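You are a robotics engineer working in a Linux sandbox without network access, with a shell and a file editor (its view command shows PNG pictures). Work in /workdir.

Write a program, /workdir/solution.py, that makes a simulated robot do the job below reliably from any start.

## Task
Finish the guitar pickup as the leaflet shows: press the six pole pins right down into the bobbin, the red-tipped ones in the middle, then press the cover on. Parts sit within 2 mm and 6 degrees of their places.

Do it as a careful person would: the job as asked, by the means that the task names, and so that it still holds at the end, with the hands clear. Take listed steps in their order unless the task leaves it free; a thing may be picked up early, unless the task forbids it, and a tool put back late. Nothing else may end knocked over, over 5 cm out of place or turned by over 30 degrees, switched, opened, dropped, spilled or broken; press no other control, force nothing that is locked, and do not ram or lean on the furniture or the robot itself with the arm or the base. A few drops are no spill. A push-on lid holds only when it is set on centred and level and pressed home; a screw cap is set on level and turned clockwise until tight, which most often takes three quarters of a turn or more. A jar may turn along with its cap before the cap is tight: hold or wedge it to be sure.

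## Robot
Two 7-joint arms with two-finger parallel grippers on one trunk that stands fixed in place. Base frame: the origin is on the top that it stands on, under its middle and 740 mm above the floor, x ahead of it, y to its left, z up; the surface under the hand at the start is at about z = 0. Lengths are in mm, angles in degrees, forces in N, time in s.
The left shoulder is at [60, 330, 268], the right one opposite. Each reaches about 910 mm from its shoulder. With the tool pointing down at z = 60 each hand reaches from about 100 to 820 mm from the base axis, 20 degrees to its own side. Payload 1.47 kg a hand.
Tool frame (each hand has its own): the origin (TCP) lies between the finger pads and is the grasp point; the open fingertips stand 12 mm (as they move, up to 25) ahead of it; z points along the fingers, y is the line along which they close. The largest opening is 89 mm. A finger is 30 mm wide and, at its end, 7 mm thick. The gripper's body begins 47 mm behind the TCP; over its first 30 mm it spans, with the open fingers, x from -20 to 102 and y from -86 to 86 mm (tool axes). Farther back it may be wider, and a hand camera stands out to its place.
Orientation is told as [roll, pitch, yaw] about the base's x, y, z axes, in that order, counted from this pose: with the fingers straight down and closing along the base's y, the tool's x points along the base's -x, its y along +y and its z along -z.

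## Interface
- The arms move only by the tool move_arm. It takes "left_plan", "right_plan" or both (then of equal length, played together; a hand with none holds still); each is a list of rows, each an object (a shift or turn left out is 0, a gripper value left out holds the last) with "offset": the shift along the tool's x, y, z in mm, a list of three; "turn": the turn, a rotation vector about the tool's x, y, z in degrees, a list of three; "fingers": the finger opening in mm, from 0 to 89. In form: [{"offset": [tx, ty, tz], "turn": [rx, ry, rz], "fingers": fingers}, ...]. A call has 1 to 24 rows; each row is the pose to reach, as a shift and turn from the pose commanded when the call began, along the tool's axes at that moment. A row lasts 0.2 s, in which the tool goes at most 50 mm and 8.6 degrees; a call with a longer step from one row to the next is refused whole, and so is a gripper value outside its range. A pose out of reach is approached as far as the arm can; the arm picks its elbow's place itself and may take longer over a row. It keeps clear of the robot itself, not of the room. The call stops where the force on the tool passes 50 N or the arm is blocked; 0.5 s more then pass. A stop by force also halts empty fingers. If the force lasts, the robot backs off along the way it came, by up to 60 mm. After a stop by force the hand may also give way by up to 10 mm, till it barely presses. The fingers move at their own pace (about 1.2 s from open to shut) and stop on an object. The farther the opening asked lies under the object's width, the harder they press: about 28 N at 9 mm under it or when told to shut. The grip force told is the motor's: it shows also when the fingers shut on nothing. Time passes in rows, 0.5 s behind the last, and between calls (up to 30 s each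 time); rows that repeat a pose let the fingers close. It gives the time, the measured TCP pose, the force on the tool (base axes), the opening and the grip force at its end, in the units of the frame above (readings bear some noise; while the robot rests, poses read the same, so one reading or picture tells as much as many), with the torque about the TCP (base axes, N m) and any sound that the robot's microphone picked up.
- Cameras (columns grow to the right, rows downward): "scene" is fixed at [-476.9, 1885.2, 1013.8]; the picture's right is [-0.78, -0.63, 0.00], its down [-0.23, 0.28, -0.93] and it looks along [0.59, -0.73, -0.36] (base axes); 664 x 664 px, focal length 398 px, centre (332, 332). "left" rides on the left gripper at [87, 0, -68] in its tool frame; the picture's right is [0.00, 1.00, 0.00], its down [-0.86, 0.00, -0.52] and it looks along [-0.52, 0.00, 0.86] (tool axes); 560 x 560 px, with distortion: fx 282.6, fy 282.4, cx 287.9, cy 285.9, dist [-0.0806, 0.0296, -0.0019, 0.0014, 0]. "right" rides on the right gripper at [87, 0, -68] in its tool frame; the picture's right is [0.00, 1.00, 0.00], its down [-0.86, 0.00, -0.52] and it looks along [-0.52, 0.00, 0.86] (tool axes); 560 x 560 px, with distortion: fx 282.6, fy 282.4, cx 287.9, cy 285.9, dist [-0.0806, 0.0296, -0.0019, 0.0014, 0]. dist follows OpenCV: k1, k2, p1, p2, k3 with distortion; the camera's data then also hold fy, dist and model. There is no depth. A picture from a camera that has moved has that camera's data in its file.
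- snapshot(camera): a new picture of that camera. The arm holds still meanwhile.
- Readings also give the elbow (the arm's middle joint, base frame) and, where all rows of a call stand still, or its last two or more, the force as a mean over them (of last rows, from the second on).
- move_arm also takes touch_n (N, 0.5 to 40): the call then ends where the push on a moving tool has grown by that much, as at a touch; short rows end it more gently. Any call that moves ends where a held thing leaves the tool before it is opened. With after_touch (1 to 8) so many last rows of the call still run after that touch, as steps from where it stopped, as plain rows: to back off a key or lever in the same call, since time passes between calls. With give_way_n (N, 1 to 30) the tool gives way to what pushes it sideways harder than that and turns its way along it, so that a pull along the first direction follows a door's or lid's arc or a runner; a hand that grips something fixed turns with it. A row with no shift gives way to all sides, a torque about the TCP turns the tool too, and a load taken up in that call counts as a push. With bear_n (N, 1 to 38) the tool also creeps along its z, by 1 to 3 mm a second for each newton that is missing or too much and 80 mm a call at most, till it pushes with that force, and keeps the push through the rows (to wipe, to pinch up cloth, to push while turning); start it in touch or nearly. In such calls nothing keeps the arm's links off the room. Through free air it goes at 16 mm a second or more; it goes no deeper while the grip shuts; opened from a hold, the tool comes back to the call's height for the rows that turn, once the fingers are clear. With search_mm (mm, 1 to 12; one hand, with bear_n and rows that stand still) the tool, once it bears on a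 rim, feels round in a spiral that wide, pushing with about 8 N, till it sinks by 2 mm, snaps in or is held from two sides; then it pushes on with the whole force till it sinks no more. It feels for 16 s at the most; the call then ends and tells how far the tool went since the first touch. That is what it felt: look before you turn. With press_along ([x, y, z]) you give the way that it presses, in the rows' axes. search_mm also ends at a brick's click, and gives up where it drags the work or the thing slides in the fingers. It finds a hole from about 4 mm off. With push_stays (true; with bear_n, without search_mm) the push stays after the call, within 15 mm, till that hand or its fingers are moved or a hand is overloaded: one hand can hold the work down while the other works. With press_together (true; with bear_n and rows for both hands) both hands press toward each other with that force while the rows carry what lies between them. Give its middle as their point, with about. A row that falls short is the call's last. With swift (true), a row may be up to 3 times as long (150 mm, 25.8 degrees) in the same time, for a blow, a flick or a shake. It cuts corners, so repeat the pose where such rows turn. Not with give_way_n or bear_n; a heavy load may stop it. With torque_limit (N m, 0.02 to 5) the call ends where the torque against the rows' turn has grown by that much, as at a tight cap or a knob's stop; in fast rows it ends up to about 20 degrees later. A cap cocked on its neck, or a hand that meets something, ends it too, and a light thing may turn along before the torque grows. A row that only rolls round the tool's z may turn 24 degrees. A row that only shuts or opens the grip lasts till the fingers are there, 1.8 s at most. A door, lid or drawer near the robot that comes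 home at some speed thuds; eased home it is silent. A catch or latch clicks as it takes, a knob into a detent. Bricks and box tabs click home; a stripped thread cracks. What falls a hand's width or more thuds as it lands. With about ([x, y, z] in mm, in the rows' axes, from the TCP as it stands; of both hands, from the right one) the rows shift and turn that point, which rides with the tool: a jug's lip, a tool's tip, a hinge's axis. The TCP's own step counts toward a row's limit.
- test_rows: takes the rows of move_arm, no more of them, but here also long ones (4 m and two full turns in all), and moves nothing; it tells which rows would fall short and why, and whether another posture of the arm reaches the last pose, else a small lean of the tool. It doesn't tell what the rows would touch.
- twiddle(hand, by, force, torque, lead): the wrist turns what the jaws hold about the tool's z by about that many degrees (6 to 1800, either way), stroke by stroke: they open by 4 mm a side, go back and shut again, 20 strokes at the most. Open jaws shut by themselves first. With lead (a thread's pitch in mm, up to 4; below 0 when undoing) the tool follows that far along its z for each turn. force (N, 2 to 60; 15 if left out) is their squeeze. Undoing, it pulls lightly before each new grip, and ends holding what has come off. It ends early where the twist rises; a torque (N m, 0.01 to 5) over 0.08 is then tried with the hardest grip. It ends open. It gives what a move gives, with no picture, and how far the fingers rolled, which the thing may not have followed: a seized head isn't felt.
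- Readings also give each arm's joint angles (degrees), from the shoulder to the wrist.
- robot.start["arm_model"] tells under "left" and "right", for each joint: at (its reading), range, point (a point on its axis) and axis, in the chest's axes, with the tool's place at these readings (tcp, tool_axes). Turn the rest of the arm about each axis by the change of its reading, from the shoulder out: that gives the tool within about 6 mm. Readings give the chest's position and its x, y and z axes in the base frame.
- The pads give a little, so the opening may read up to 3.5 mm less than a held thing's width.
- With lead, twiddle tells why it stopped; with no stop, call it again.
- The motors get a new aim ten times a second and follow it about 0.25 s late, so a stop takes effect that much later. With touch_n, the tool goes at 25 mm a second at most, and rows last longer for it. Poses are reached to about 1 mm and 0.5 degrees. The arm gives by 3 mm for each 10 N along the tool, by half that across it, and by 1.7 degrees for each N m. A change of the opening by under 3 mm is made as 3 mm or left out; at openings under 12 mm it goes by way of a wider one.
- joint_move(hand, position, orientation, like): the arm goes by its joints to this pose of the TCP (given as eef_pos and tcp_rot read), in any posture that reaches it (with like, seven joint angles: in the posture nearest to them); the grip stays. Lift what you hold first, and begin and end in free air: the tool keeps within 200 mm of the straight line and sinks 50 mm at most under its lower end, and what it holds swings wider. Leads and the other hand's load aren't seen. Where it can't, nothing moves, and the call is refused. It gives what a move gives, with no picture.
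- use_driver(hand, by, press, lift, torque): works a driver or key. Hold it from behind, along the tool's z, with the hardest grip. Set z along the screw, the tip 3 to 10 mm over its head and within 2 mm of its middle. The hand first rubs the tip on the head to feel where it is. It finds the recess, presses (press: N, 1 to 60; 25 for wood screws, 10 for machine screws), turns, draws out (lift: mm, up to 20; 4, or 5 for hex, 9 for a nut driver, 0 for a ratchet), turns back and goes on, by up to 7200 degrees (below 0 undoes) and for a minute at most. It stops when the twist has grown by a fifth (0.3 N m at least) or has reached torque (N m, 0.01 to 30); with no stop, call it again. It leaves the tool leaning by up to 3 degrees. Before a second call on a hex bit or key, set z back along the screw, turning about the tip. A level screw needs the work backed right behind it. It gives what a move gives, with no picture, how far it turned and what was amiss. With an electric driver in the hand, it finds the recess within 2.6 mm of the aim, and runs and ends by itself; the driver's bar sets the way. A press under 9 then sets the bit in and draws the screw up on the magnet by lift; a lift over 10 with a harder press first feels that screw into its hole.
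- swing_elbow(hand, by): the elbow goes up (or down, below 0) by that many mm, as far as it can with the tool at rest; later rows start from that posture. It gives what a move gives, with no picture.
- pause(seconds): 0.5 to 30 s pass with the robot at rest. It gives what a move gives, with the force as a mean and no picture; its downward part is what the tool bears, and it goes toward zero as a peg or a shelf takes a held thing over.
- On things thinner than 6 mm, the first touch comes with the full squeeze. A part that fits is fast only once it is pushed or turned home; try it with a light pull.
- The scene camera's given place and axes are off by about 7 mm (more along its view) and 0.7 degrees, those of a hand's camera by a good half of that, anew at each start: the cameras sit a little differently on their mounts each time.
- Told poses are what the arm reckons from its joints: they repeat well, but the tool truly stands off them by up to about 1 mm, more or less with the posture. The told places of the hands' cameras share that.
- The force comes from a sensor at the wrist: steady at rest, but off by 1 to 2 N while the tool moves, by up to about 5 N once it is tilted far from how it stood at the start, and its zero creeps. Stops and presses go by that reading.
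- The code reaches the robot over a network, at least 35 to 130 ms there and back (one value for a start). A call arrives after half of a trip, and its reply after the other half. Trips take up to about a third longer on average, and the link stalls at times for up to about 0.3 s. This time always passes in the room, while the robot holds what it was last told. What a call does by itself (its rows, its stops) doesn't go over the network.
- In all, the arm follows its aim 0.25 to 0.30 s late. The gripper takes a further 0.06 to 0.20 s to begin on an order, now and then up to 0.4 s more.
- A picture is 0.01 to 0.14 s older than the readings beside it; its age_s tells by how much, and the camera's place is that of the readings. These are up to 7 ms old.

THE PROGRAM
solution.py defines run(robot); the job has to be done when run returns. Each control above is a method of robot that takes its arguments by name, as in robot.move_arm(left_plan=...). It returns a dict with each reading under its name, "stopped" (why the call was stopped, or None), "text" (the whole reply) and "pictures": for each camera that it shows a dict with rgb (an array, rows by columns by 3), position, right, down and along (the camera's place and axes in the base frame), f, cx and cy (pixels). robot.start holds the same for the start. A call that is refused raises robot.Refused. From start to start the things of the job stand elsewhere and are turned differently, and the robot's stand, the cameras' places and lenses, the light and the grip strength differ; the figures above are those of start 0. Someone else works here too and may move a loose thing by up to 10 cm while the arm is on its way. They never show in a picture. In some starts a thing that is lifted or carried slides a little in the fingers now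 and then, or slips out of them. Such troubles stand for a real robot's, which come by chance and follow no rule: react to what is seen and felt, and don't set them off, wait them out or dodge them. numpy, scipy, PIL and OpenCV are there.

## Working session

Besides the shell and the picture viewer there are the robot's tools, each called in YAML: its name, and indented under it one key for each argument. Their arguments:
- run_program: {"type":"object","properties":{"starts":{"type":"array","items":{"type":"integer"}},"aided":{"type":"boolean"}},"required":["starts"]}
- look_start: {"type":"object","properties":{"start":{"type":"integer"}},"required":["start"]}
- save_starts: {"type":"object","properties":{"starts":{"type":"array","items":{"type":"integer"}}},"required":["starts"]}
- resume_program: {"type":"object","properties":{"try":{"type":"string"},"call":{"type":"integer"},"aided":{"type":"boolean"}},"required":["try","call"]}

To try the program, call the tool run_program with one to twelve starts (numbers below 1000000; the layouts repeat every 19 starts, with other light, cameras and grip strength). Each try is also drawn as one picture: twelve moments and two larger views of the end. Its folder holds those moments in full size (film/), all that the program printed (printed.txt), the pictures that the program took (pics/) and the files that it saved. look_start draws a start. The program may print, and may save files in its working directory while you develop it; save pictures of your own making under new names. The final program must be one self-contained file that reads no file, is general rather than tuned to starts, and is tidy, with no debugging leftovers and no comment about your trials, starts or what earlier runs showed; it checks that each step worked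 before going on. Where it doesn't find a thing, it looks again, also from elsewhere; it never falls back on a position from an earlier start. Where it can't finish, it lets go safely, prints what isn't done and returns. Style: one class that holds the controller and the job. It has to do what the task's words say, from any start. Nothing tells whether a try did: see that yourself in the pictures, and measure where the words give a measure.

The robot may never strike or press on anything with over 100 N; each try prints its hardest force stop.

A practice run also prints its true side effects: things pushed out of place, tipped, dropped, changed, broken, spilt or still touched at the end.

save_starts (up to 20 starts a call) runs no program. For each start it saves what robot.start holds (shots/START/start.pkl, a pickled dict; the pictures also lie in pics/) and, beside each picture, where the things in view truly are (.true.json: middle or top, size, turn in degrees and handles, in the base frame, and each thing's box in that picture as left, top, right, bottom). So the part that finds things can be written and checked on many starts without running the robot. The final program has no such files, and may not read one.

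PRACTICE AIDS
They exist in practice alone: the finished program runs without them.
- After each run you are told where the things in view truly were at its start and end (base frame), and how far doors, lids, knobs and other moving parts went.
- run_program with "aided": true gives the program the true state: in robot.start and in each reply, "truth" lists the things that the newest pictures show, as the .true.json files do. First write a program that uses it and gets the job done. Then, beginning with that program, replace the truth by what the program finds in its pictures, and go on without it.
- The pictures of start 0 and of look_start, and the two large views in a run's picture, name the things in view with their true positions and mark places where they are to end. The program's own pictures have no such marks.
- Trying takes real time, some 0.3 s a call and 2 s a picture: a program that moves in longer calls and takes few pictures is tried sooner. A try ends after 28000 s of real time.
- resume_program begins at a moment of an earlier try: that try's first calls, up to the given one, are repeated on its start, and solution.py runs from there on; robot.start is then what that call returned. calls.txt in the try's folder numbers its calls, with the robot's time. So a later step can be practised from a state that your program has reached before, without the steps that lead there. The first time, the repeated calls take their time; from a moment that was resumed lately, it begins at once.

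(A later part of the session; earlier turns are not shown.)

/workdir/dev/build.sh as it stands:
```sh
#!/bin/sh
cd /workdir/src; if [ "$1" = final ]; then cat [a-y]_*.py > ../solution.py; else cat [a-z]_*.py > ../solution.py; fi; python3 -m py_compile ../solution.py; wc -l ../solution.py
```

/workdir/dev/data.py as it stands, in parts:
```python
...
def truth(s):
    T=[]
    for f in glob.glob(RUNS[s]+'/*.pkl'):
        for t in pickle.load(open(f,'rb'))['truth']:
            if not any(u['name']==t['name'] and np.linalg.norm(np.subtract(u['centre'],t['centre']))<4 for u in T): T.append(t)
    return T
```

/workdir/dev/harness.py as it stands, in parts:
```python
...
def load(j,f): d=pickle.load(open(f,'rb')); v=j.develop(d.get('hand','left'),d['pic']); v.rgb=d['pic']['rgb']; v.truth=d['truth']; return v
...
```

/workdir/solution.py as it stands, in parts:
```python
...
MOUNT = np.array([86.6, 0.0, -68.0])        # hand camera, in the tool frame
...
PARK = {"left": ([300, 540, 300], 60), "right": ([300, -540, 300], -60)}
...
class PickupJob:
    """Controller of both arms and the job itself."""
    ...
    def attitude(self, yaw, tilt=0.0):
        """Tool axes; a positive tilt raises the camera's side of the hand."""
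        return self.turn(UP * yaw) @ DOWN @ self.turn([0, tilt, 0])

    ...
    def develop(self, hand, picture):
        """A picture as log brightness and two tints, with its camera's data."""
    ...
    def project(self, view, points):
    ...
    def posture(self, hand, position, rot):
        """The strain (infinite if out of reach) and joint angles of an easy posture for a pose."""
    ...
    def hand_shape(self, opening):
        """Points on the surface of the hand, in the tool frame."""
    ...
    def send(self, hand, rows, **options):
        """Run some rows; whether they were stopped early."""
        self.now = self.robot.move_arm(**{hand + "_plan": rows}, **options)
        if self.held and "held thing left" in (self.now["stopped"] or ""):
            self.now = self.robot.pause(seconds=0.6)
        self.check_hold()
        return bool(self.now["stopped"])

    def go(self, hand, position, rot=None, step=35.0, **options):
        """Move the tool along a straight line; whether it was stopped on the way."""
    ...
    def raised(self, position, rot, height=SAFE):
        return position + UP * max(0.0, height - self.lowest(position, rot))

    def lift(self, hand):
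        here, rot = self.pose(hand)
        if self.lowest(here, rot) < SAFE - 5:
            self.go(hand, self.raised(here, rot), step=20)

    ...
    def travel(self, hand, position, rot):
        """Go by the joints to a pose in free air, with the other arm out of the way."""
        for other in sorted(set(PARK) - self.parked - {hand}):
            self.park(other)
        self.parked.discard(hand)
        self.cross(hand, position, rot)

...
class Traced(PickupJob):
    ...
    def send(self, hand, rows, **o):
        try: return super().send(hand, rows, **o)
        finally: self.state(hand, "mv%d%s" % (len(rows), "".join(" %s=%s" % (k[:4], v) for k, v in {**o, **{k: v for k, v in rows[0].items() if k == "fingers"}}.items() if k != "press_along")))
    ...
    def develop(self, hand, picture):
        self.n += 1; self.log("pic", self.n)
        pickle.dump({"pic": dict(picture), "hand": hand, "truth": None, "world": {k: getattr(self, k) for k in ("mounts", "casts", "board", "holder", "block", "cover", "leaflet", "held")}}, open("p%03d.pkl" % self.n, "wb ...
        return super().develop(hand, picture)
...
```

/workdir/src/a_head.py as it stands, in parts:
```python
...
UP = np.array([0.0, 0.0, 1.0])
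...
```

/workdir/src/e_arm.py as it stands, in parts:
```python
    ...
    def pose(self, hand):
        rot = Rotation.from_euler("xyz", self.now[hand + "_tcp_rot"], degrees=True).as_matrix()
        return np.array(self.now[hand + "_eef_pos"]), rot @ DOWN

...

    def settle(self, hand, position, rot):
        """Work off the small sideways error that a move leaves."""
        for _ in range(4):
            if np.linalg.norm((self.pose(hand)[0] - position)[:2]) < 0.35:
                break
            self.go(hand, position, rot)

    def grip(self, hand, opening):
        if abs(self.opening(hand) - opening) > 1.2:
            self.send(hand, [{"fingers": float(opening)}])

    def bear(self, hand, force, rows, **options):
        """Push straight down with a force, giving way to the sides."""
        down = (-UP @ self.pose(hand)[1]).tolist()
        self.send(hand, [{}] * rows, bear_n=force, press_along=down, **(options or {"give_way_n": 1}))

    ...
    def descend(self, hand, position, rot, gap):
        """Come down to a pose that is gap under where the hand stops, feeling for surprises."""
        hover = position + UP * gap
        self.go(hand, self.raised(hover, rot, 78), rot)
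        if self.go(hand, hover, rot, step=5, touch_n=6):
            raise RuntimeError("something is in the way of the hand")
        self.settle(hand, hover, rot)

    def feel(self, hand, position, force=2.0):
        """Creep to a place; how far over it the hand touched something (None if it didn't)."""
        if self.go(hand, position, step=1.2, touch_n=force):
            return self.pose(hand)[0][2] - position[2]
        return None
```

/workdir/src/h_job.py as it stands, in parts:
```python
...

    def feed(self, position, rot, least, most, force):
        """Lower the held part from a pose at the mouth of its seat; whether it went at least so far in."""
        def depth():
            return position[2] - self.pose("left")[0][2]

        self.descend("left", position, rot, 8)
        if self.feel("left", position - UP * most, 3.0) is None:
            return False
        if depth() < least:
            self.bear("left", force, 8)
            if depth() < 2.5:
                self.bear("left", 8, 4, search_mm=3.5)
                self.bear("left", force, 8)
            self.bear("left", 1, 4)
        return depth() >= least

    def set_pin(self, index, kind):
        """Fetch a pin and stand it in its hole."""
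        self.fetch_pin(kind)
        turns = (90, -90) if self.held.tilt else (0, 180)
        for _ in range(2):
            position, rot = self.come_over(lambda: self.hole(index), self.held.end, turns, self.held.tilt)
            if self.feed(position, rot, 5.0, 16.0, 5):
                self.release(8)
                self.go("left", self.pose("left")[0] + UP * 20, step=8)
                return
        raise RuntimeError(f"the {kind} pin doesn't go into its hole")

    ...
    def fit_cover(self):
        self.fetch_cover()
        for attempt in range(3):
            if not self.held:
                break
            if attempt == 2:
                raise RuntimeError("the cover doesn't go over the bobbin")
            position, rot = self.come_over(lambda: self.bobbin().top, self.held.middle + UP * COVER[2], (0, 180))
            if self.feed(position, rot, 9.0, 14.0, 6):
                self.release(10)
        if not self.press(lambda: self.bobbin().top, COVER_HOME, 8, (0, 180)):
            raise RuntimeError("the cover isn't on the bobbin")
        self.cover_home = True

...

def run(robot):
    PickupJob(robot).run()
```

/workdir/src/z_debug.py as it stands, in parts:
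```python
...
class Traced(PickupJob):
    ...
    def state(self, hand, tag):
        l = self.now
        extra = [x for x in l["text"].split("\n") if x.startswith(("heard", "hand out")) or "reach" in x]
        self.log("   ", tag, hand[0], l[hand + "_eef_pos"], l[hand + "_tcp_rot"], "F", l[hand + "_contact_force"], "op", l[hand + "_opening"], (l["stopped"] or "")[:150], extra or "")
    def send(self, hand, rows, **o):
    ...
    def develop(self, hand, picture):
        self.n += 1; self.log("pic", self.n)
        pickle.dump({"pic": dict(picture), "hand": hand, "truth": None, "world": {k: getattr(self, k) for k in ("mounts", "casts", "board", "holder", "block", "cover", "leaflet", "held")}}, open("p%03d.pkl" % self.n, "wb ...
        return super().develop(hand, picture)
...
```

```bash
cd /workdir; awk '$1>=609' runs/015_start1/trace.txt | cut -c1-190; grep measure_block runs/015_start1/trace.txt | sed 's/.*<top/top/' | tr '\n' ' '
```

```text
 609.7     mv12 touc=2.0 l [348.6, 281.1, 23.3] [0.1, 68.0, 81.8] F [-0.1, 0.1, 0.6] op 14.9 stopped in row 11 (left hand): the force on the tool changed by as much as was asked; the command
 609.7 feel (left, [348.4 281.1  21.3]) -> 2.0
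 611.3     mv1 fing=0.0 l [348.5, 281.1, 23.2] [0.1, 68.0, 81.8] F [0.0, -0.2, 0.1] op 6.0  
 612.1     mv1 l [348.5, 281.1, 23.2] [0.1, 68.0, 81.8] F [0.1, 0.0, 0.1] op 6.0  
 612.1 take (left, <position=[348.4 281.1  24.3] opening=14 cost=0 width=6.0 upward=[0.1 1.  0. ] room=166.5>, plain pin) -> ([348.5 281.1  23.2], R)
 614.1     mv7 l [348.3, 280.8, 133.1] [-0.1, 67.9, 81.7] F [0.2, -0.3, 0.0] op 6.0  
 616.7     swing l [325.4, -103.8, 152.4] [0.1, 8.0, 1.3] F [-0.2, 0.0, 0.0] op 6.0  
 616.7 pic 46
 616.7 measure_block () -> <hand=left position=[ 250.1 -105.4  232.4]> <top=[ 249.  -105.4   32. ] yaw=-88.3>
 618.6     swing l [229.5, -132.6, 137.7] [0.2, -22.2, 1.8] F [-0.2, -0.3, 0.2] op 6.0  
 619.6     mv2 l [229.9, -131.3, 106.8] [-0.4, -22.1, 1.6] F [0.1, 0.1, 0.1] op 6.0  
 621.4     mv6 touc=6 l [229.7, -131.8, 84.0] [0.3, -21.6, 1.8] F [0.1, 0.0, 0.0] op 6.0  
 625.0     mv22 touc=3.0 l [229.3, -132.4, 69.1] [0.3, -21.6, 1.8] F [-0.3, 0.3, 0.6] op 6.0 stopped in row 16 (left hand): the force on the tool changed by as much as was asked; the command
 625.0 feel (left, [ 229.8 -132.    60. ], 3.0) -> 9.1
 625.0 feed [5] -> True
 626.5     mv1 fing=14.0 l [229.3, -132.3, 69.3] [0.3, -21.6, 1.8] F [-0.5, 0.5, 1.2] op 13.9  
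 627.9     mv4 l [230.0, -131.8, 89.0] [0.3, -21.6, 1.8] F [-0.2, 0.1, 0.0] op 13.9  
 629.3     mv4 l [229.6, -132.1, 138.3] [0.3, -21.6, 1.8] F [-0.4, 0.1, 0.1] op 13.9  
 630.4     mv1 fing=0.0 l [229.5, -132.2, 138.2] [0.3, -21.6, 1.8] F [-0.2, 0.0, -0.1] op 0.0  
 632.1     swing l [325.8, -103.2, 152.8] [0.0, 8.0, 1.8] F [-0.4, -0.1, 0.1] op 0.0  
 632.1 pic 47
 632.1 measure_block () -> <hand=left position=[ 250.4 -105.2  232.5]> <top=[ 249.1 -105.4   32. ] yaw=-88.4>
 633.4     swing l [250.1, -133.7, 134.5] [0.1, -0.1, 1.9] F [-0.7, 0.1, 0.0] op 0.0  
 634.3     mv2 l [250.0, -134.1, 101.8] [0.0, 0.0, 1.3] F [-0.2, -0.1, 0.3] op 0.0  
 635.7     mv4 touc=6 l [249.9, -133.8, 92.0] [0.1, 0.0, 1.8] F [-0.4, -0.1, 0.2] op 0.0  
 639.8     mv18 touc=2.0 l [249.3, -134.7, 73.6] [0.1, 0.0, 1.8] F [-0.2, 0.1, 0.8] op 0.0 stopped in row 18 (left hand): the force on the tool changed by as much as was asked; the commanded
 639.8 feel (left, [ 249.9 -133.9   72.1]) -> 1.5
 643.6     mv16 bear=22 give=1 l [249.2, -134.8, 73.1] [0.2, -0.4, 1.8] F [-0.1, -0.6, 22.4] op 0.0  
 647.4     mv16 bear=30 give=1 l [249.4, -135.0, 72.8] [0.4, -0.4, 1.7] F [-0.1, -1.3, 29.0] op 0.0  
 649.2     mv6 bear=1 give=1 l [247.0, -129.7, 73.7] [1.5, -0.2, 1.7] F [0.1, -0.4, 2.1] op 0.0  
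 650.7     mv5 l [247.3, -129.7, 133.2] [1.6, -0.1, 1.7] F [-0.3, -0.2, -0.1] op 0.0  
 650.7 press (, 49.0, 0, (90, -90)) -> True
 650.7 fit_pin () -> None
 652.5     swing l [388.6, -220.3, 120.5] [0.0, 8.2, -0.2] F [-0.2, 0.1, 0.4] op 0.0  
 652.5 pic 48
 652.5 locate_cover (None) -> (<top=[ 311.2 -218.    24. ] yaw=38.0 lie=upright>, left)
 652.5 best_grip (left, , 0.5) -> <position=[ 311.2 -218.    38.4] opening=36.0 cost=0.0 width=20.0 room=5.0>
 653.8     mv2 l [387.7, -220.5, 136.0] [0.0, 8.2, -0.2] F [-0.2, -0.1, 0.3] op 0.0  
 655.5     swing l [311.4, -217.6, 134.4] [0.0, 0.0, 38.2] F [-0.3, 0.2, -0.3] op 0.0  
 656.9     mv1 fing=36.0 l [311.0, -217.5, 134.4] [0.0, 0.0, 38.2] F [-0.3, 0.1, 0.1] op 36.0  
 657.9     mv2 l [311.2, -218.1, 101.6] [0.0, 0.0, 37.7] F [-0.6, -0.1, -0.3] op 36.0  
 660.8     mv12 touc=6 l [311.9, -218.0, 49.0] [0.0, 0.0, 38.2] F [-0.3, -0.1, 0.2] op 36.0  
 661.8     mv2 l [310.7, -217.8, 47.9] [0.0, 0.0, 37.7] F [-0.4, -0.2, 0.1] op 36.0  
 662.8     mv2 l [310.7, -218.9, 48.9] [0.0, 0.0, 38.2] F [-0.3, 0.2, 0.3] op 36.0  
 663.7     mv2 l [311.8, -217.7, 48.6] [0.0, 0.0, 37.7] F [-0.3, -0.1, -0.1] op 36.0  
 664.7     mv2 l [311.7, -217.7, 48.5] [0.0, 0.0, 38.2] F [-0.4, -0.1, 0.0] op 36.0  
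 667.3     mv10 touc=2.0 l [310.8, -218.3, 37.9] [0.0, 0.0, 38.2] F [-0.6, 0.2, -0.2] op 36.0  
 667.3 feel (left, [ 311.2 -218.    38.4]) -> None
 668.8     mv1 fing=10.0 l [310.9, -218.4, 38.0] [0.0, 0.0, 38.2] F [-0.5, 0.1, -0.2] op 19.9  
 669.5     mv1 l [310.9, -218.4, 38.0] [0.0, 0.0, 38.2] F [-0.6, 0.2, -0.2] op 19.9  
 669.5 take (left, <position=[ 311.2 -218.    38.4] opening=36.0 cost=0.0 width=20.0 room=5.0>, cover) -> ([ 310.9 -218.4   38. ], R)
 671.3     mv6 l [310.8, -218.5, 134.4] [0.0, 0.0, 38.2] F [0.0, -0.2, 0.2] op 19.9  
 673.3     swing l [246.9, -29.0, 152.2] [0.1, 7.8, 91.7] F [0.0, 0.1, 0.2] op 19.9  
 673.3 pic 49
 673.3 measure_block () -> <hand=left position=[ 250.2 -105.2  231.9]> <top=[ 249.  -105.4   32. ] yaw=-88.4>
 674.7     swing l [249.5, -106.0, 134.3] [-0.1, 0.0, 91.7] F [-0.2, 0.2, -0.3] op 19.9  
 675.7     mv2 l [248.3, -106.2, 102.1] [0.1, 0.1, 91.6] F [-0.1, 0.1, 0.1] op 19.9  
 677.2     mv5 touc=6 l [249.4, -105.3, 83.4] [0.1, 0.0, 91.6] F [-0.2, 0.1, 0.0] op 19.9  
 678.2     mv2 l [248.2, -106.3, 83.2] [0.1, 0.0, 91.6] F [-0.1, -0.1, 0.0] op 19.9  
 679.2     mv2 l [249.4, -106.4, 82.4] [0.1, 0.0, 91.6] F [-0.5, 0.1, 0.2] op 19.9  
 680.2     mv2 l [249.2, -104.9, 82.9] [-0.4, 0.1, 91.1] F [-0.3, 0.4, 0.0] op 19.9  
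 681.2     mv2 l [249.0, -106.0, 83.1] [0.1, 0.0, 91.6] F [-0.1, 0.3, 0.2] op 19.9  
 683.9     mv20 touc=3.0 l [248.6, -106.5, 74.2] [0.1, 0.0, 91.6] F [-0.1, 0.6, 0.5] op 19.9 stopped in row 11 (left hand): the force on the tool changed by as much as was asked; the command
 683.9 feel (left, [ 249.  -105.9   61. ], 3.0) -> 13.2
 686.0     mv8 bear=6 give=1 l [248.5, -105.7, 68.8] [-0.1, -0.7, 91.8] F [0.0, -2.0, 1.0] op 19.7  
 687.4     mv4 bear=1 give=1 l [248.2, -106.3, 67.4] [-0.1, -1.0, 91.8] F [0.2, 0.3, 0.1] op 19.7  
 687.4 feed [5] -> False
 689.0     mv5 l [248.2, -106.1, 134.7] [-0.1, -1.0, 91.8] F [-0.5, 0.0, 0.3] op 19.7  
 690.2     swing l [246.5, -28.7, 152.7] [0.0, 8.0, 91.7] F [-0.3, -0.2, 0.5] op 19.7  
 690.2 pic 50
 690.2 measure_block () -> <hand=left position=[ 249.8 -104.5  232.3]> <top=[ 248.9 -105.2   32. ] yaw=-88.4>
 691.5     swing l [249.1, -105.7, 134.4] [-0.3, -0.2, 91.4] F [-0.3, 0.2, 0.2] op 19.7  
 692.5     mv2 l [247.7, -105.9, 102.2] [0.3, 0.3, 91.9] F [-0.3, 0.0, 0.0] op 19.7  
 694.0     mv5 touc=6 l [249.2, -105.4, 82.7] [0.3, -0.2, 91.5] F [-0.1, 0.1, 0.4] op 19.7  
 695.0     mv2 l [249.2, -106.4, 82.8] [-0.2, -0.2, 91.4] F [-0.4, -0.1, 0.0] op 19.7  
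 696.0     mv2 l [249.2, -106.1, 83.9] [-0.2, 0.3, 92.0] F [-0.1, 0.2, 0.2] op 19.7  
 697.1     mv2 l [248.8, -105.1, 82.6] [0.1, 0.0, 91.4] F [0.0, 0.3, 0.0] op 19.7  
 698.0     mv2 l [248.5, -106.2, 82.6] [0.0, 0.0, 91.4] F [-0.3, 0.1, 0.2] op 19.7  
 702.4     mv20 touc=3.0 l [248.8, -105.7, 63.6] [0.0, 0.0, 91.4] F [-0.2, -0.2, 0.7] op 19.7 stopped in row 19 (left hand): the force on the tool changed by as much as was asked; the comman
 702.4 feel (left, [ 248.9 -105.8   61. ], 3.0) -> 2.6
 702.4 feed [5] -> True
 703.4     mv1 fing=29.9 l [248.8, -105.7, 63.6] [0.0, 0.0, 91.4] F [-0.1, -0.2, 0.3] op 30.5  
 705.0     mv5 l [249.5, -105.6, 134.6] [0.0, 0.1, 91.4] F [0.0, 0.0, 0.5] op 30.5  
 706.2     mv1 fing=8.0 l [249.5, -105.7, 134.5] [0.0, 0.1, 91.4] F [-0.1, -0.1, 0.5] op 8.9  
 707.5     swing l [246.1, -28.6, 152.5] [0.0, 8.0, 91.7] F [-0.4, 0.3, 0.2] op 8.9  
 707.5 pic 51
 707.5 measure_block () -> <hand=left position=[ 249.4 -104.6  232.1]> <top=[ 248.8 -105.2   32. ] yaw=-88.4>
 709.0     swing l [248.8, -105.4, 134.5] [0.1, 0.0, 91.5] F [0.0, 0.3, 0.3] op 8.9  
 710.0     mv2 l [248.2, -104.7, 101.7] [0.1, 0.0, 91.5] F [-0.2, -0.1, 0.3] op 8.9  
 711.4     mv4 touc=6 l [249.4, -105.1, 90.8] [-0.3, 0.0, 92.0] F [-0.2, 0.3, 0.5] op 8.9  
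 712.3     mv2 l [248.7, -106.2, 90.8] [0.2, 0.0, 91.5] F [-0.4, -0.4, 0.1] op 8.9  
 713.3     mv2 l [249.0, -104.9, 91.1] [0.1, 0.0, 91.5] F [-0.1, -0.1, 0.2] op 8.9  
 714.3     mv2 l [248.9, -105.0, 91.1] [-0.1, 0.1, 91.9] F [-0.4, 0.4, 0.2] op 8.9  
 718.2     mv18 touc=2.0 l [249.0, -104.9, 74.6] [-0.1, 0.0, 91.9] F [-0.4, 0.0, 0.9] op 8.9 stopped in row 17 (left hand): the force on the tool changed by as much as was asked; the command
 718.2 feel (left, [ 248.8 -105.2   71.6]) -> 3.0
 722.0     mv16 bear=22 give=1 l [248.2, -105.0, 73.9] [-0.1, 0.4, 91.8] F [-0.3, -0.8, 21.5] op 6.0  
 725.8     mv16 bear=30 give=1 l [248.2, -105.1, 73.8] [0.0, 0.2, 91.8] F [-0.4, 0.3, 30.0] op 6.0  
 729.5     mv16 bear=38 give=1 l [248.3, -105.1, 73.0] [-0.2, 0.7, 91.8] F [0.1, 0.4, 38.8] op 6.5  ['heard: snap']
 731.3     mv6 bear=1 give=1 l [247.6, -99.9, 74.2] [0.1, -0.4, 92.1] F [1.6, -0.2, 3.5] op 5.5  
 732.3     mv5 l [246.3, -98.8, 106.9] [0.2, -0.6, 92.0] F [-0.3, 0.2, 0.1] op 7.9 stopped in row 3 (left hand): the held thing left the tool; the commanded pose is now the measured one 
 732.3 press (, 48.5, 8, (0, 180)) -> True
 732.3 fit_cover () -> None
 733.5     mv3 l [246.3, -98.8, 134.4] [0.2, -0.6, 92.0] F [-0.3, 0.4, -0.1] op 7.9  
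 733.5 END {'left': array([ 2.5,  2. , -2.5,  0.5,  0.1, -0.1]), 'right': array([0., 0., 0., 0., 0., 0.])} cpu 32.074899823
top=[ 248.7 -105.8   32. ] yaw=-88.3> top=[ 248.9 -106.    32. ] yaw=-88.4> top=[ 248.9 -105.4   32. ] yaw=-88.3> top=[ 249.1 -105.7   32. ] yaw=-88.3> top=[ 248.6 -105.7   32. ] yaw=-88.3> top=[ 248.5 -105.4   32. ] yaw=-88.4> top=[ 248.8 -105.5   32. ] yaw=-88.4> top=[ 248.8 -105.5   32. ] yaw=-88.2> top=[ 249.2 -105.5   32. ] yaw=-88.3> top=[ 248.9 -105.7   32. ] yaw=-88.3> top=[ 248.7 -105.    32. ] yaw=-88.4> top=[ 249.  -105.3   32. ] yaw=-88.3> top=[ 248.7 -105.2   32. ] yaw=-88.4> top=[ 248.6 -105.4   32. ] yaw=-88.4> top=[ 249.  -105.2   32. ] yaw=-88.4> top=[ 249.1 -105.4   32. ] yaw=-88.4> top=[ 249.3 -105.4   32. ] yaw=-88.4> top=[ 248.7 -105.3   32. ] yaw=-88.5> top=[ 249.  -105.4   32. ] yaw=-88.5> top=[ 249.  -105.4   32. ] yaw=-88.3> top=[ 249.1 -105.4   32. ] yaw=-88.4> top=[ 249.  -105.4   32. ] yaw=-88.4> top=[ 248.9 -105.2   32. ] yaw=-88.4> top=[ 248.8 -105.2   32. ] yaw=-88.4> 
```

```bash
cd /workdir; grep heard runs/015_start1/trace.txt | sed 's/stopped in.*\[/ [/' | cut -c1-150; python3 - <<'E'
import re
p='src/h_job.py'; s=open(p).read()
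a=s.index("    def feed("); b=s.index("    def set_pin(")
s=s[:a]+'''    def feed(self, position, rot, least, full):
        """Lower the held part from a pose at the mouth of its seat; whether it went at least so far in."""
        def depth():
            return position[2] - self.pose("left")[0][2]

        self.descend("left", position, rot, 8)
        if self.feel("left", position - UP * (full + 7), 3.0) is None:
            return False
        if depth() < full:
            self.bear("left", 8, 12)
            if depth() < least:
                self.bear("left", 8, 4, search_mm=3.5)
            if depth() < full:
                self.bear("left", 10, 12)
            self.bear("left", 1, 4)
        return depth() >= least

'''+s[b:]
s=s.replace("self.feed(position, rot, 5.0, 16.0, 5)","self.feed(position, rot, 4.5, 7.0)").replace("self.feed(position, rot, 9.0, 14.0, 6)","self.feed(position, rot, 8.0, 10.5)")
s=s.replace("COVER_HOME, 8, (0, 180)","COVER_HOME, 13, (0, 180)")
open(p,'w').write(s)
p='src/e_arm.py'; s=open(p).read()
a=s.index("    def settle("); b=s.index("    def grip(")
s=s[:a]+s[b:]
s=s.replace("        self.settle(hand, hover, rot)\n","")
open(p,'w').write(s)
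p='src/z_debug.py'; s=open(p).read()
s=s.replace('"truth": None','"truth": TRUTH[0]')
s=s.replace("def run(robot):\n",'''TRUTH = [None]
def spy(robot):
    snap = robot.snapshot
    def snapshot(**k):
        r = snap(**k); TRUTH[0] = r.get("truth"); return r
    robot.snapshot = snapshot
def run(robot):
    spy(robot)
''')
s=s.replace('(l["stopped"] or "")[:150]','(l["stopped"] or "").replace("the force on the tool changed by as much as was asked", "TOUCH").replace(" (left hand)", "").replace("stopped in ", "").split("; the comm")[0][:110]')
open(p,'w').write(s)
E
dev/build.sh; cat dev/harness.py; cat dev/pk.py; python3 -c "
import json;d=json.load(open('shots/1/pics/000_scene.true.json'));print(json.dumps(d)[:1500])"
```

```text
 166.8     mv16 bear=22 give=1 l [250.4, -98.4, 74.6] [-1.0, -0.3, 1.8] F [-0.2, 0.1, 20.9] op 0.0  ['heard: snap']
 335.7     mv16 bear=22 give=1 l [248.8, -112.8, 74.7] [0.4, 0.0, 1.5] F [-0.4, 0.0, 22.3] op 0.0  ['heard: snap']
 407.9     mv16 bear=22 give=1 l [248.4, -86.9, 72.4] [-1.4, -0.2, 1.8] F [-0.7, -0.7, 20.3] op 0.0  ['heard: snap']
 472.7     mv16 bear=22 give=1 l [250.1, -124.3, 72.5] [0.1, 0.0, 1.8] F [-0.4, -0.3, 22.2] op 0.0  ['heard: snap']
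 549.0     mv16 bear=22 give=1 l [248.1, -76.6, 72.5] [-0.4, 0.0, 1.6] F [-0.6, 1.0, 21.0] op 0.0  ['heard: snap']
 729.5     mv16 bear=38 give=1 l [248.3, -105.1, 73.0] [-0.2, 0.7, 91.8] F [0.1, 0.4, 38.8] op 6.5  ['heard: snap']
1123 ../solution.py
import sys,glob,pickle,re,numpy as np,cv2,time
np.set_printoptions(precision=2,suppress=True,linewidth=200)
src=''.join(open(f).read() for f in sorted(glob.glob('/workdir/src/[a-y]_*.py')))
exec(compile(src,'sol','exec'))
from data import RUNS,truth
def job():
    j=PickupJob.__new__(PickupJob); j.mounts={h:np.zeros(6) for h in('left','right')}; j.casts={h:np.zeros(2,np.float32) for h in('left','right')}; return j
def load(j,f): d=pickle.load(open(f,'rb')); v=j.develop(d.get('hand','left'),d['pic']); v.rgb=d['pic']['rgb']; v.truth=d['truth']; return v
def tile(ims,cols,name='t1'):
    h=max(i.shape[0] for i in ims); w=max(i.shape[1] for i in ims)
    ims=[np.pad(i if i.ndim==3 else np.dstack([i]*3),((0,h-i.shape[0]+2),(0,w-i.shape[1]+2),(0,0))) for i in ims]
    while len(ims)%cols: ims.append(ims[0]*0)
    cv2.imwrite(f'/workdir/pics/{name}.png',np.vstack([np.hstack(ims[i:i+cols]) for i in range(0,len(ims),cols)]).clip(0,255).astype(np.uint8)[:,:,::-1])
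def rgb(j,v,pts): return cv2.remap(v.rgb,j.project(v,pts).astype(np.float32),None,cv2.INTER_LINEAR)
import sys,pickle,cv2,numpy as np
# usage: pk.py out cols scale crop|- files(pkl)...
out,cols,sc,crop=sys.argv[1],int(sys.argv[2]),float(sys.argv[3]),sys.argv[4]
ims=[]
for f in sys.argv[5:]:
    im=np.ascontiguousarray(pickle.load(open(f,'rb'))['pic']['rgb'][:,:,::-1])
    if crop!='-':
        x0,y0,x1,y1=map(int,crop.split(',')); im=im[y0:y1,x0:x1]
    im=cv2.resize(im,None,fx=sc,fy=sc,interpolation=cv2.INTER_CUBIC if sc>1 else cv2.INTER_AREA)
    cv2.putText(im,'/'.join(f.split('/')[-2:])[4:-4],(4,14),0,0.45,(255,0,255),1); ims.append(im)
while len(ims)%cols: ims.append(ims[0]*0)
cv2.imwrite('/workdir/pics/'+out+'.png',np.vstack([np.hstack(ims[i:i+cols]) for i in range(0,len(ims),cols)]))
{"time_s": 0.0, "things": [{"name": "clamped pickup bobbin", "centre": [248.0, -106.0, 29.0], "size": [130.0, 70.0, 37.0], "yaw": -88.0, "tilt": 0, "foot_top_z": [10.0, 47.0], "box": [342, 345, 399, 377]}, {"name": "plain pole pin", "centre": [228.0, 47.0, 22.0], "size": [6.0, 6.0, 17.0], "yaw": -88.0, "tilt": 0, "foot_top_z": [13.0, 30.0]}, {"name": "plain pole pin", "centre": [229.0, -1.0, 22.0], "size": [6.0, 6.0, 17.0], "yaw": -88.0, "tilt": 0, "foot_top_z": [13.0, 30.0]}, {"name": "red-tipped pole pin", "centre": [228.0, 23.0, 23.0], "size": [6.0, 6.0, 19.0], "yaw": -88.0, "tilt": 0, "foot_top_z": [13.0, 32.0]}, {"name": "red-tipped pole pin", "centre": [261.0, 0.0, 23.0], "size": [6.0, 6.0, 19.0], "yaw": -88.0, "tilt": 0, "foot_top_z": [13.0, 32.0]}, {"name": "plain pole pin", "centre": [329.0, 82.0, 13.0], "size": [6.0, 6.0, 17.0], "yaw": -127.0, "tilt": 90, "foot_top_z": [9.0, 17.0]}, {"name": "plain pole pin", "centre": [260.0, 24.0, 22.0], "size": [6.0, 6.0, 17.0], "yaw": -88.0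, "tilt": 0, "foot_top_z": [13.0, 30.0]}, {"name": "cream pickup cover", "centre": [310.0, -219.0, 17.0], "size": [72.0, 20.0, 14.0], "yaw": -142.0, "tilt": 0, "foot_top_z": [10.0, 24.0], "box": [399, 326, 423, 350]}, {"name": "pickup leaflet", "centre": [547.0, -94.0, 133.0], "size": [420.0, 193.0, 265.0], "yaw": -92.0, "tilt": 0, "foot_top_z": [0.0, 265.0], "box": [276, 181, 449, 298]}, {"name": "pickup board", "centre": [258.0, -106.0, 9.0], "size": [380.0, 170.0, 18.0], "yaw": -88.0, "tilt
```

```bash
cd /workdir; grep -nE " 6(1[6-9]|[2-4][0-9])\.[0-9]" runs/015_start1/calls.txt | cut -c1-260; ls runs/015_start1 | grep -v pkl
```

```text
397:397 616.7 s joint_move
398:398 616.8 s snapshot
399:399 618.6 s joint_move
400:400 619.6 s move_arm
401:401 621.4 s move_arm
402:402 625.0 s move_arm
403:403 626.5 s move_arm
404:404 627.9 s move_arm
405:405 629.3 s move_arm
406:406 630.4 s move_arm
407:407 632.1 s joint_move
408:408 632.2 s snapshot
409:409 633.4 s joint_move
410:410 634.3 s move_arm
411:411 635.7 s move_arm
412:412 639.8 s move_arm
413:413 643.6 s move_arm
414:414 647.4 s move_arm
415:415 649.2 s move_arm
calls.txt
film
film.png
pics
printed.txt
solution.py
trace.txt
```

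```bash
cd /workdir; cat src/[a-y]_*.py > solution.py; cat >> solution.py <<'E'
import pickle
def run(robot):
    robot.start["arm_model"] = pickle.load(open("/workdir/shots/1/start.pkl", "rb"))["arm_model"]
    j = PickupJob(robot)
    def show(tag):
        l = j.now
        r = robot.snapshot(camera="left")
        print(tag, l["left_eef_pos"], l["left_contact_force"], [x for x in l["text"].split("\n") if "heard" in x], [(t["centre"], t["tilt"]) for t in r["truth"] if "pin" in t["name"] and t["centre"][1] < -125] if isinstance(r["truth"], list) else r["truth"])
    show("start")
    j.send("left", [{"fingers": 14.0}]); show("open")
    j.go("left", j.pose("left")[0] + UP * 20, step=8); show("up")
    j.lift("left"); j.send("left", [{"fingers": 0.0}])
    j.go("left", np.array([250, -134, 134.]), j.attitude(1.8))
    j.go("left", np.array([250, -134, 90.])); show("hover")
    for z in (84, 81, 79, 77, 76, 75, 74, 73, 72, 71, 70, 68):
        j.go("left", np.array([250, -134, z]), step=1.2); show(z)
E
```

```text
(no output)
```

resume_program:
  try: "015_start1"
  call: 402
  aided: true

```text
start 1: the program ran to its end; ended at 650 s after 34 calls; force stops 0; side effects: pu pole4 is still touched; picture: runs/016_start1/film.png
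truly, at the start (base frame, mm): clamped pickup bobbin middle [248.0, -106.0, 29.0], turned -88.0 degrees; plain pole pin middle [228.0, 47.0, 22.0], turned -88.0 degrees; plain pole pin middle [229.0, -1.0, 22.0], turned -88.0 degrees; red-tipped pole pin middle [228.0, 23.0, 23.0], turned -88.0 degrees; red-tipped pole pin middle [261.0, 0.0, 23.0], turned -88.0 degrees; plain pole pin middle [329.0, 82.0, 13.0], turned -127.0 degrees; plain pole pin middle [260.0, 24.0, 22.0], turned -88.0 degrees; cream pickup cover middle [310.0, -219.0, 17.0], turned -142.0 degrees; pickup leaflet middle [547.0, -94.0, 133.0], turned -92.0 degrees; pickup board middle [258.0, -106.0, 9.0], turned -88.0 degrees
truly, at the end (base frame, mm): clamped pickup bobbin middle [248.0, -107.0, 28.0], turned -89.0 degrees; plain pole pin middle [248.0, -91.0, 41.0], turned -110.0 degrees; plain pole pin middle [248.0, -81.0, 41.0], turned -112.0 degrees; red-tipped pole pin middle [248.0, -101.0, 42.0], turned -57.0 degrees; red-tipped pole pin middle [248.0, -112.0, 42.0], turned 138.0 degrees; plain pole pin middle [249.0, -122.0, 41.0], turned -89.0 degrees; cream pickup cover middle [310.0, -219.0, 17.0], turned -142.0 degrees; pickup board middle [258.0, -106.0, 9.0], turned -88.0 degrees; pickup leaflet middle [547.0, -94.0, 133.0], turned -92.0 degrees
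start [229.4, -132.5, 69.0] [-0.3, 0.3, 0.6] [] [([249.0, -132.0, 48.0], 179)]
open [229.4, -132.4, 69.2] [-0.4, 0.2, 1.1] [] [([249.0, -132.0, 41.0], 180)]
up [229.5, -132.1, 88.6] [0.2, -0.1, -0.2] [] [([249.0, -132.0, 41.0], 180)]
hover [250.3, -134.2, 89.7] [-0.3, 0.3, 0.2] [] [([249.0, -132.0, 41.0], 180)]
84 [250.6, -134.0, 84.2] [0.1, 0.0, 0.2] [] [([249.0, -132.0, 41.0], 180)]
81 [249.5, -134.3, 80.7] [-0.5, 0.3, 0.2] [] [([249.0, -132.0, 41.0], 180)]
79 [249.6, -133.5, 80.0] [-0.1, -0.1, 0.3] [] [([249.0, -132.0, 41.0], 180)]
77 [250.6, -134.5, 76.1] [-0.3, -0.2, 0.1] [] [([249.0, -132.0, 41.0], 180)]
76 [249.7, -133.6, 76.1] [-0.5, 0.0, 0.3] [] [([249.0, -132.0, 41.0], 180)]
75 [249.7, -133.2, 74.9] [-0.3, 0.1, 0.1] [] [([249.0, -132.0, 41.0], 180)]
74 [250.9, -134.7, 74.1] [-0.1, -0.2, 0.2] [] [([249.0, -132.0, 41.0], 180)]
73 [249.9, -134.1, 73.7] [-0.2, -0.2, 1.1] [] [([249.0, -132.0, 41.0], 179)]
72 [250.0, -134.5, 73.6] [-0.6, 0.6, 4.4] [] [([249.0, -132.0, 41.0], 180)]
71 [250.1, -134.4, 73.4] [-1.2, 1.2, 7.7] [] [([249.0, -132.0, 41.0], 179)]
70 [250.0, -134.6, 73.2] [-1.4, 2.9, 14.4] [] [([249.0, -133.0, 41.0], 178)]
68 [250.1, -134.8, 73.0] [-3.4, 7.6, 24.4] [] [([249.0, -133.0, 41.0], 179)]
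```

```bash
cd /workdir; awk '$1>=552 && $1<=610' runs/015_start1/trace.txt | grep -E "pic|locate|best|lay" | cut -c1-200; grep -nE " 59[0-9]\.[0-9]" runs/015_start1/calls.txt
```

```text
 553.6 pic 43
 556.1 pic 44
 556.1 locate_pin (plain, None) -> (<top=[330.5  82.7  16. ] yaw=143.3 kind=plain standing=False>, (), left)
 556.1 best_grip (left, , 5.0) -> None
 556.1 best_grip (left, , 1.0) -> <position=[330.5  82.7  35.6] opening=13.0 cost=0.0 width=6.0 skew=0 room=33.5>
 589.9 lay_down () -> [345. 260.   0.]
 594.3 pic 45
 594.3 locate_pin (plain, [345. 260.   0.]) -> (<top=[345.5 260.9   6. ] yaw=81.7 kind=plain standing=False>, (), left)
 594.3 best_grip (left, , 5.0) -> <position=[348.4 281.1  24.3] opening=14 cost=0 width=6.0 upward=[0.1 1.  0. ] room=166.5>
381:381 591.3 s joint_move
382:382 592.6 s joint_move
383:383 594.3 s joint_move
384:384 594.3 s snapshot
385:385 596.0 s move_arm
386:386 597.5 s joint_move
387:387 599.0 s joint_move
```

```bash
cd /workdir; cat src/[a-y]_*.py > solution.py; cat >> solution.py <<'E'
import pickle
def run(robot):
    robot.start["arm_model"] = pickle.load(open("/workdir/shots/1/start.pkl", "rb"))["arm_model"]
    j = PickupJob(robot)
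    j.parked = {"right"}
    n = 0
    for yaw, tilt, dist in ((0, 0, 130), (0, -15, 100), (0, -30, 105), (80, 20, 75), (80, 50, 60), (0, 50, 60)):
        rot = j.attitude(yaw, tilt)
        ray = rot @ (np.array([-0.52, 0, 0.86]) - 0.45 * np.array([-0.86, 0, -0.52])); ray /= np.linalg.norm(ray)
        pos = np.array([345.5, 261, 3]) - ray * dist - rot @ MOUNT
        pos = j.raised(pos, rot, 8)
        j.go("left", j.raised(pos, rot), rot); j.go("left", pos, rot, step=15)
        r = robot.snapshot(camera="left"); n += 1
        v = j.develop("left", r["pictures"]["left"])
        print(n, np.linalg.norm(v.position - [345.5, 261, 3]).round(), j.project(v, np.array([345.5, 261, 3])).round())
        pickle.dump({"pic": dict(r["pictures"]["left"]), "truth": r["truth"]}, open("p%03d.pkl" % n, "wb"))
        j.lift("left")
    print([t for t in r["truth"] if "pin" in t["name"] and t["centre"][1] > 200])
E
```

```text
(no output)
```

resume_program:
  try: "015_start1"
  call: 384
  aided: true

```text
start 1: the program ran to its end; ended at 634 s after 24 calls; force stops 0; side effects: none; picture: runs/017_start1/film.png
truly, at the start (base frame, mm): clamped pickup bobbin middle [248.0, -106.0, 29.0], turned -88.0 degrees; plain pole pin middle [228.0, 47.0, 22.0], turned -88.0 degrees; plain pole pin middle [229.0, -1.0, 22.0], turned -88.0 degrees; red-tipped pole pin middle [228.0, 23.0, 23.0], turned -88.0 degrees; red-tipped pole pin middle [261.0, 0.0, 23.0], turned -88.0 degrees; plain pole pin middle [329.0, 82.0, 13.0], turned -127.0 degrees; plain pole pin middle [260.0, 24.0, 22.0], turned -88.0 degrees; cream pickup cover middle [310.0, -219.0, 17.0], turned -142.0 degrees; pickup leaflet middle [547.0, -94.0, 133.0], turned -92.0 degrees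; pickup board middle [258.0, -106.0, 9.0], turned -88.0 degrees
truly, at the end (base frame, mm): clamped pickup bobbin middle [248.0, -106.0, 29.0], turned -89.0 degrees; plain pole pin middle [345.0, 260.0, 3.0], turned 170.0 degrees; cream pickup cover middle [310.0, -219.0, 17.0], turned -142.0 degrees; pickup leaflet middle [547.0, -94.0, 133.0], turned -92.0 degrees; pickup board middle [258.0, -106.0, 9.0], turned -88.0 degrees
1 130.0 [288. 159.]
2 100.0 [287. 156.]
3 104.0 [287. 156.]
4 129.0 [291. 189.]
5 149.0 [290. 300.]
6 149.0 [287. 299.]
[{'name': 'plain pole pin', 'centre': [345.0, 260.0, 3.0], 'size': [6.0, 6.0, 17.0], 'yaw': 170.0, 'tilt': 90, 'foot_top_z': [-1.0, 7.0]}]
```

```bash
cd /workdir; python3 dev/pk.py out 2 6 248,115,328,205 runs/017_start1/p00[1-4].pkl
```

```text
(no output)
```

View /workdir/pics/out.png

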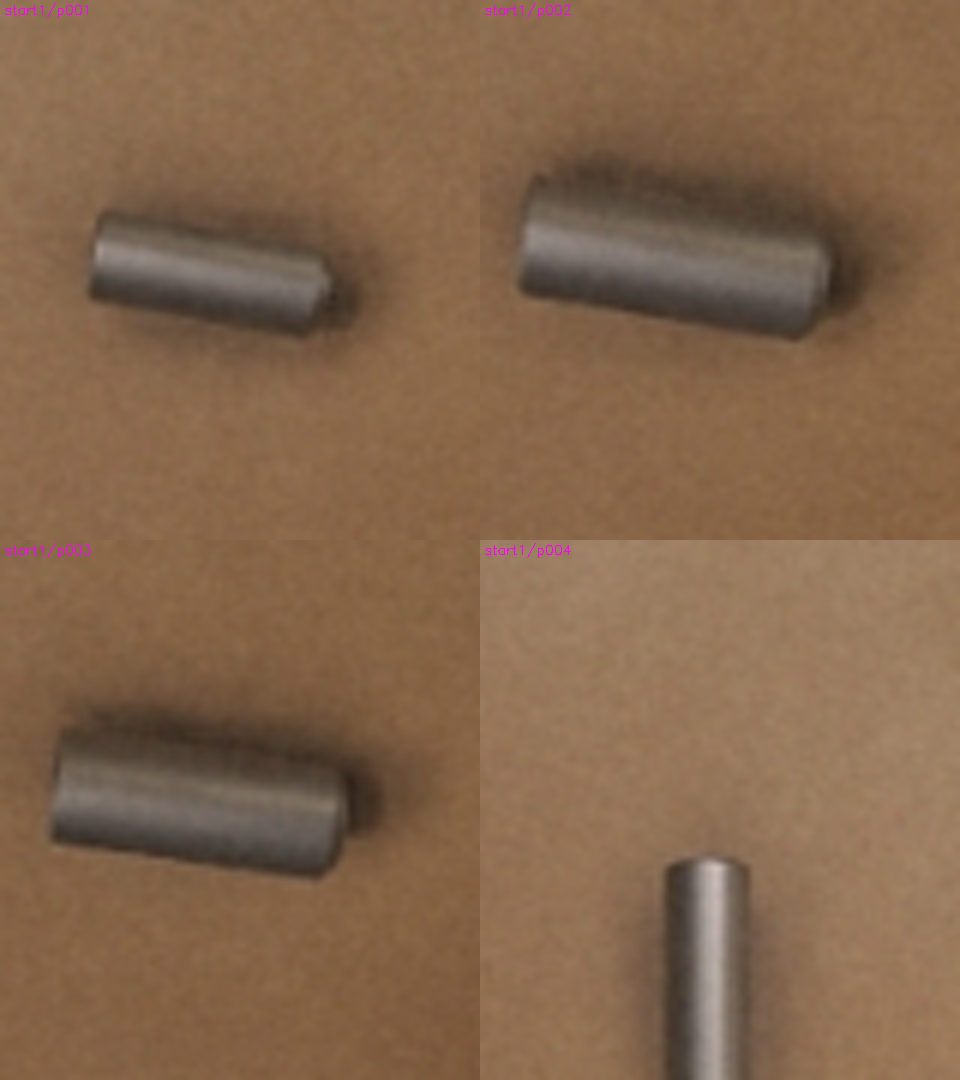

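```bash
cd /workdir/dev; cat data.py; python3 - <<'E'
from data import truth
import pickle
out={}
for s in range(19,38):
    T=truth(s)
    T=T if isinstance(T,list) else T['things']
    print(s%19,[(t['name'][0],[int(c) for c in t['centre']],t['tilt']) for t in T if ('pin' in t['name'] or 'cover' in t['name']) and t['tilt']>3], sum('pin' in t['name'] for t in T))
    out[s%19]=T
pickle.dump(out,open('layouts.pkl','wb'))
E
```

```text
from geo import *
import os,re
RUNS={int(re.findall(r'start(\d+)',d)[0]):d for d in glob.glob('/workdir/runs/01[23]_start*')}
def truth(s):
    T=[]
    for f in glob.glob(RUNS[s]+'/*.pkl'):
        for t in pickle.load(open(f,'rb'))['truth']:
            if not any(u['name']==t['name'] and np.linalg.norm(np.subtract(u['centre'],t['centre']))<4 for u in T): T.append(t)
    return T
0 [('p', [317, 160, 13], 90), ('c', [306, -202, 10], 90)] 6
1 [('p', [329, 82, 13], 90)] 6
2 [('p', [243, 75, 13], 90), ('r', [200, 165, 13], 90), ('p', [317, 145, 13], 90)] 6
3 [('r', [276, 22, 13], 90), ('p', [336, 51, 13], 90), ('p', [313, 44, 13], 90)] 6
4 [('p', [186, 169, 13], 90), ('p', [221, 73, 13], 90), ('r', [210, 161, 13], 90), ('p', [303, 191, 3], 90), ('p', [300, 102, 13], 90)] 6
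5 [('r', [198, 149, 13], 90), ('p', [326, 192, 3], 90), ('p', [299, 96, 13], 90)] 6
6 [('p', [318, 79, 13], 90)] 6
7 [('p', [287, 74, 13], 90), ('p', [209, 48, 13], 90), ('r', [164, 31, 3], 90)] 6
8 [('r', [200, -43, 13], 90), ('r', [272, -77, 13], 90), ('p', [193, 24, 13], 90), ('p', [275, 14, 13], 90)] 6
9 [('p', [211, 134, 13], 90), ('p', [335, 96, 13], 90), ('p', [286, 75, 13], 90)] 6
10 [('p', [243, 98, 13], 90)] 6
11 [('r', [258, 41, 13], 90), ('p', [263, 146, 13], 90)] 6
12 [('r', [330, -86, 13], 90)] 6
13 [('r', [271, -107, 13], 90), ('p', [356, 6, 3], 90), ('p', [217, 19, 13], 90)] 6
14 [('r', [311, 67, 13], 90), ('p', [259, 201, 3], 90), ('r', [150, 125, 3], 90)] 6
15 [('p', [281, 158, 13], 90)] 6
16 [('p', [206, 27, 13], 90), ('r', [256, 22, 13], 90), ('p', [250, 139, 3], 90)] 6
17 [('r', [315, 25, 13], 90), ('p', [234, 182, 3], 90), ('r', [227, 155, 13], 90), ('p', [310, 171, 13], 90)] 6
18 [('r', [338, -134, 13], 90), ('p', [272, -10, 3], 90), ('p', [301, -80, 13], 90), ('c', [250, -407, 14], 16)] 6
```

```bash
cd /workdir; cat src/[a-y]_*.py > solution.py; cat >> solution.py <<'E'
import pickle
def run(robot):
    j = PickupJob(robot)
    L = pickle.load(open("/workdir/dev/layouts.pkl", "rb"))
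    mine = [t for t in robot.start["truth"] if "bobbin" in t["name"] or "board" in t["name"]]
    T = min(L.values(), key=lambda T: sum(min([np.linalg.norm(np.subtract(t["centre"], u["centre"])) for u in T if u["name"] == t["name"]] + [99]) for t in mine))
    for hand in PARK: j.go(hand, j.pose(hand)[0] + [-100, 0, 20])
    n = 0
    for t in T:
        if "plain" in t["name"] and t["tilt"] > 45:
            p = np.array(t["centre"])
            for yaws in ([0, 30, -30], [90, 60, 120]):
                for yaw in yaws:
                    rot = j.attitude(yaw, -7)
                    pos = p + UP * 142 - rot @ MOUNT
                    if j.posture("left", pos, rot)[0] < 5 and (pos + j.hand_shape(89) @ rot.T)[:, 0].max() < 450:
                        j.travel("left", j.raised(pos, rot), rot); j.go("left", pos, rot)
                        r = robot.snapshot(camera="left"); n += 1
                        pickle.dump({"pic": dict(r["pictures"]["left"]), "truth": t}, open("p%03d.pkl" % n, "wb"))
                        break
E
```

```text
(no output)
```

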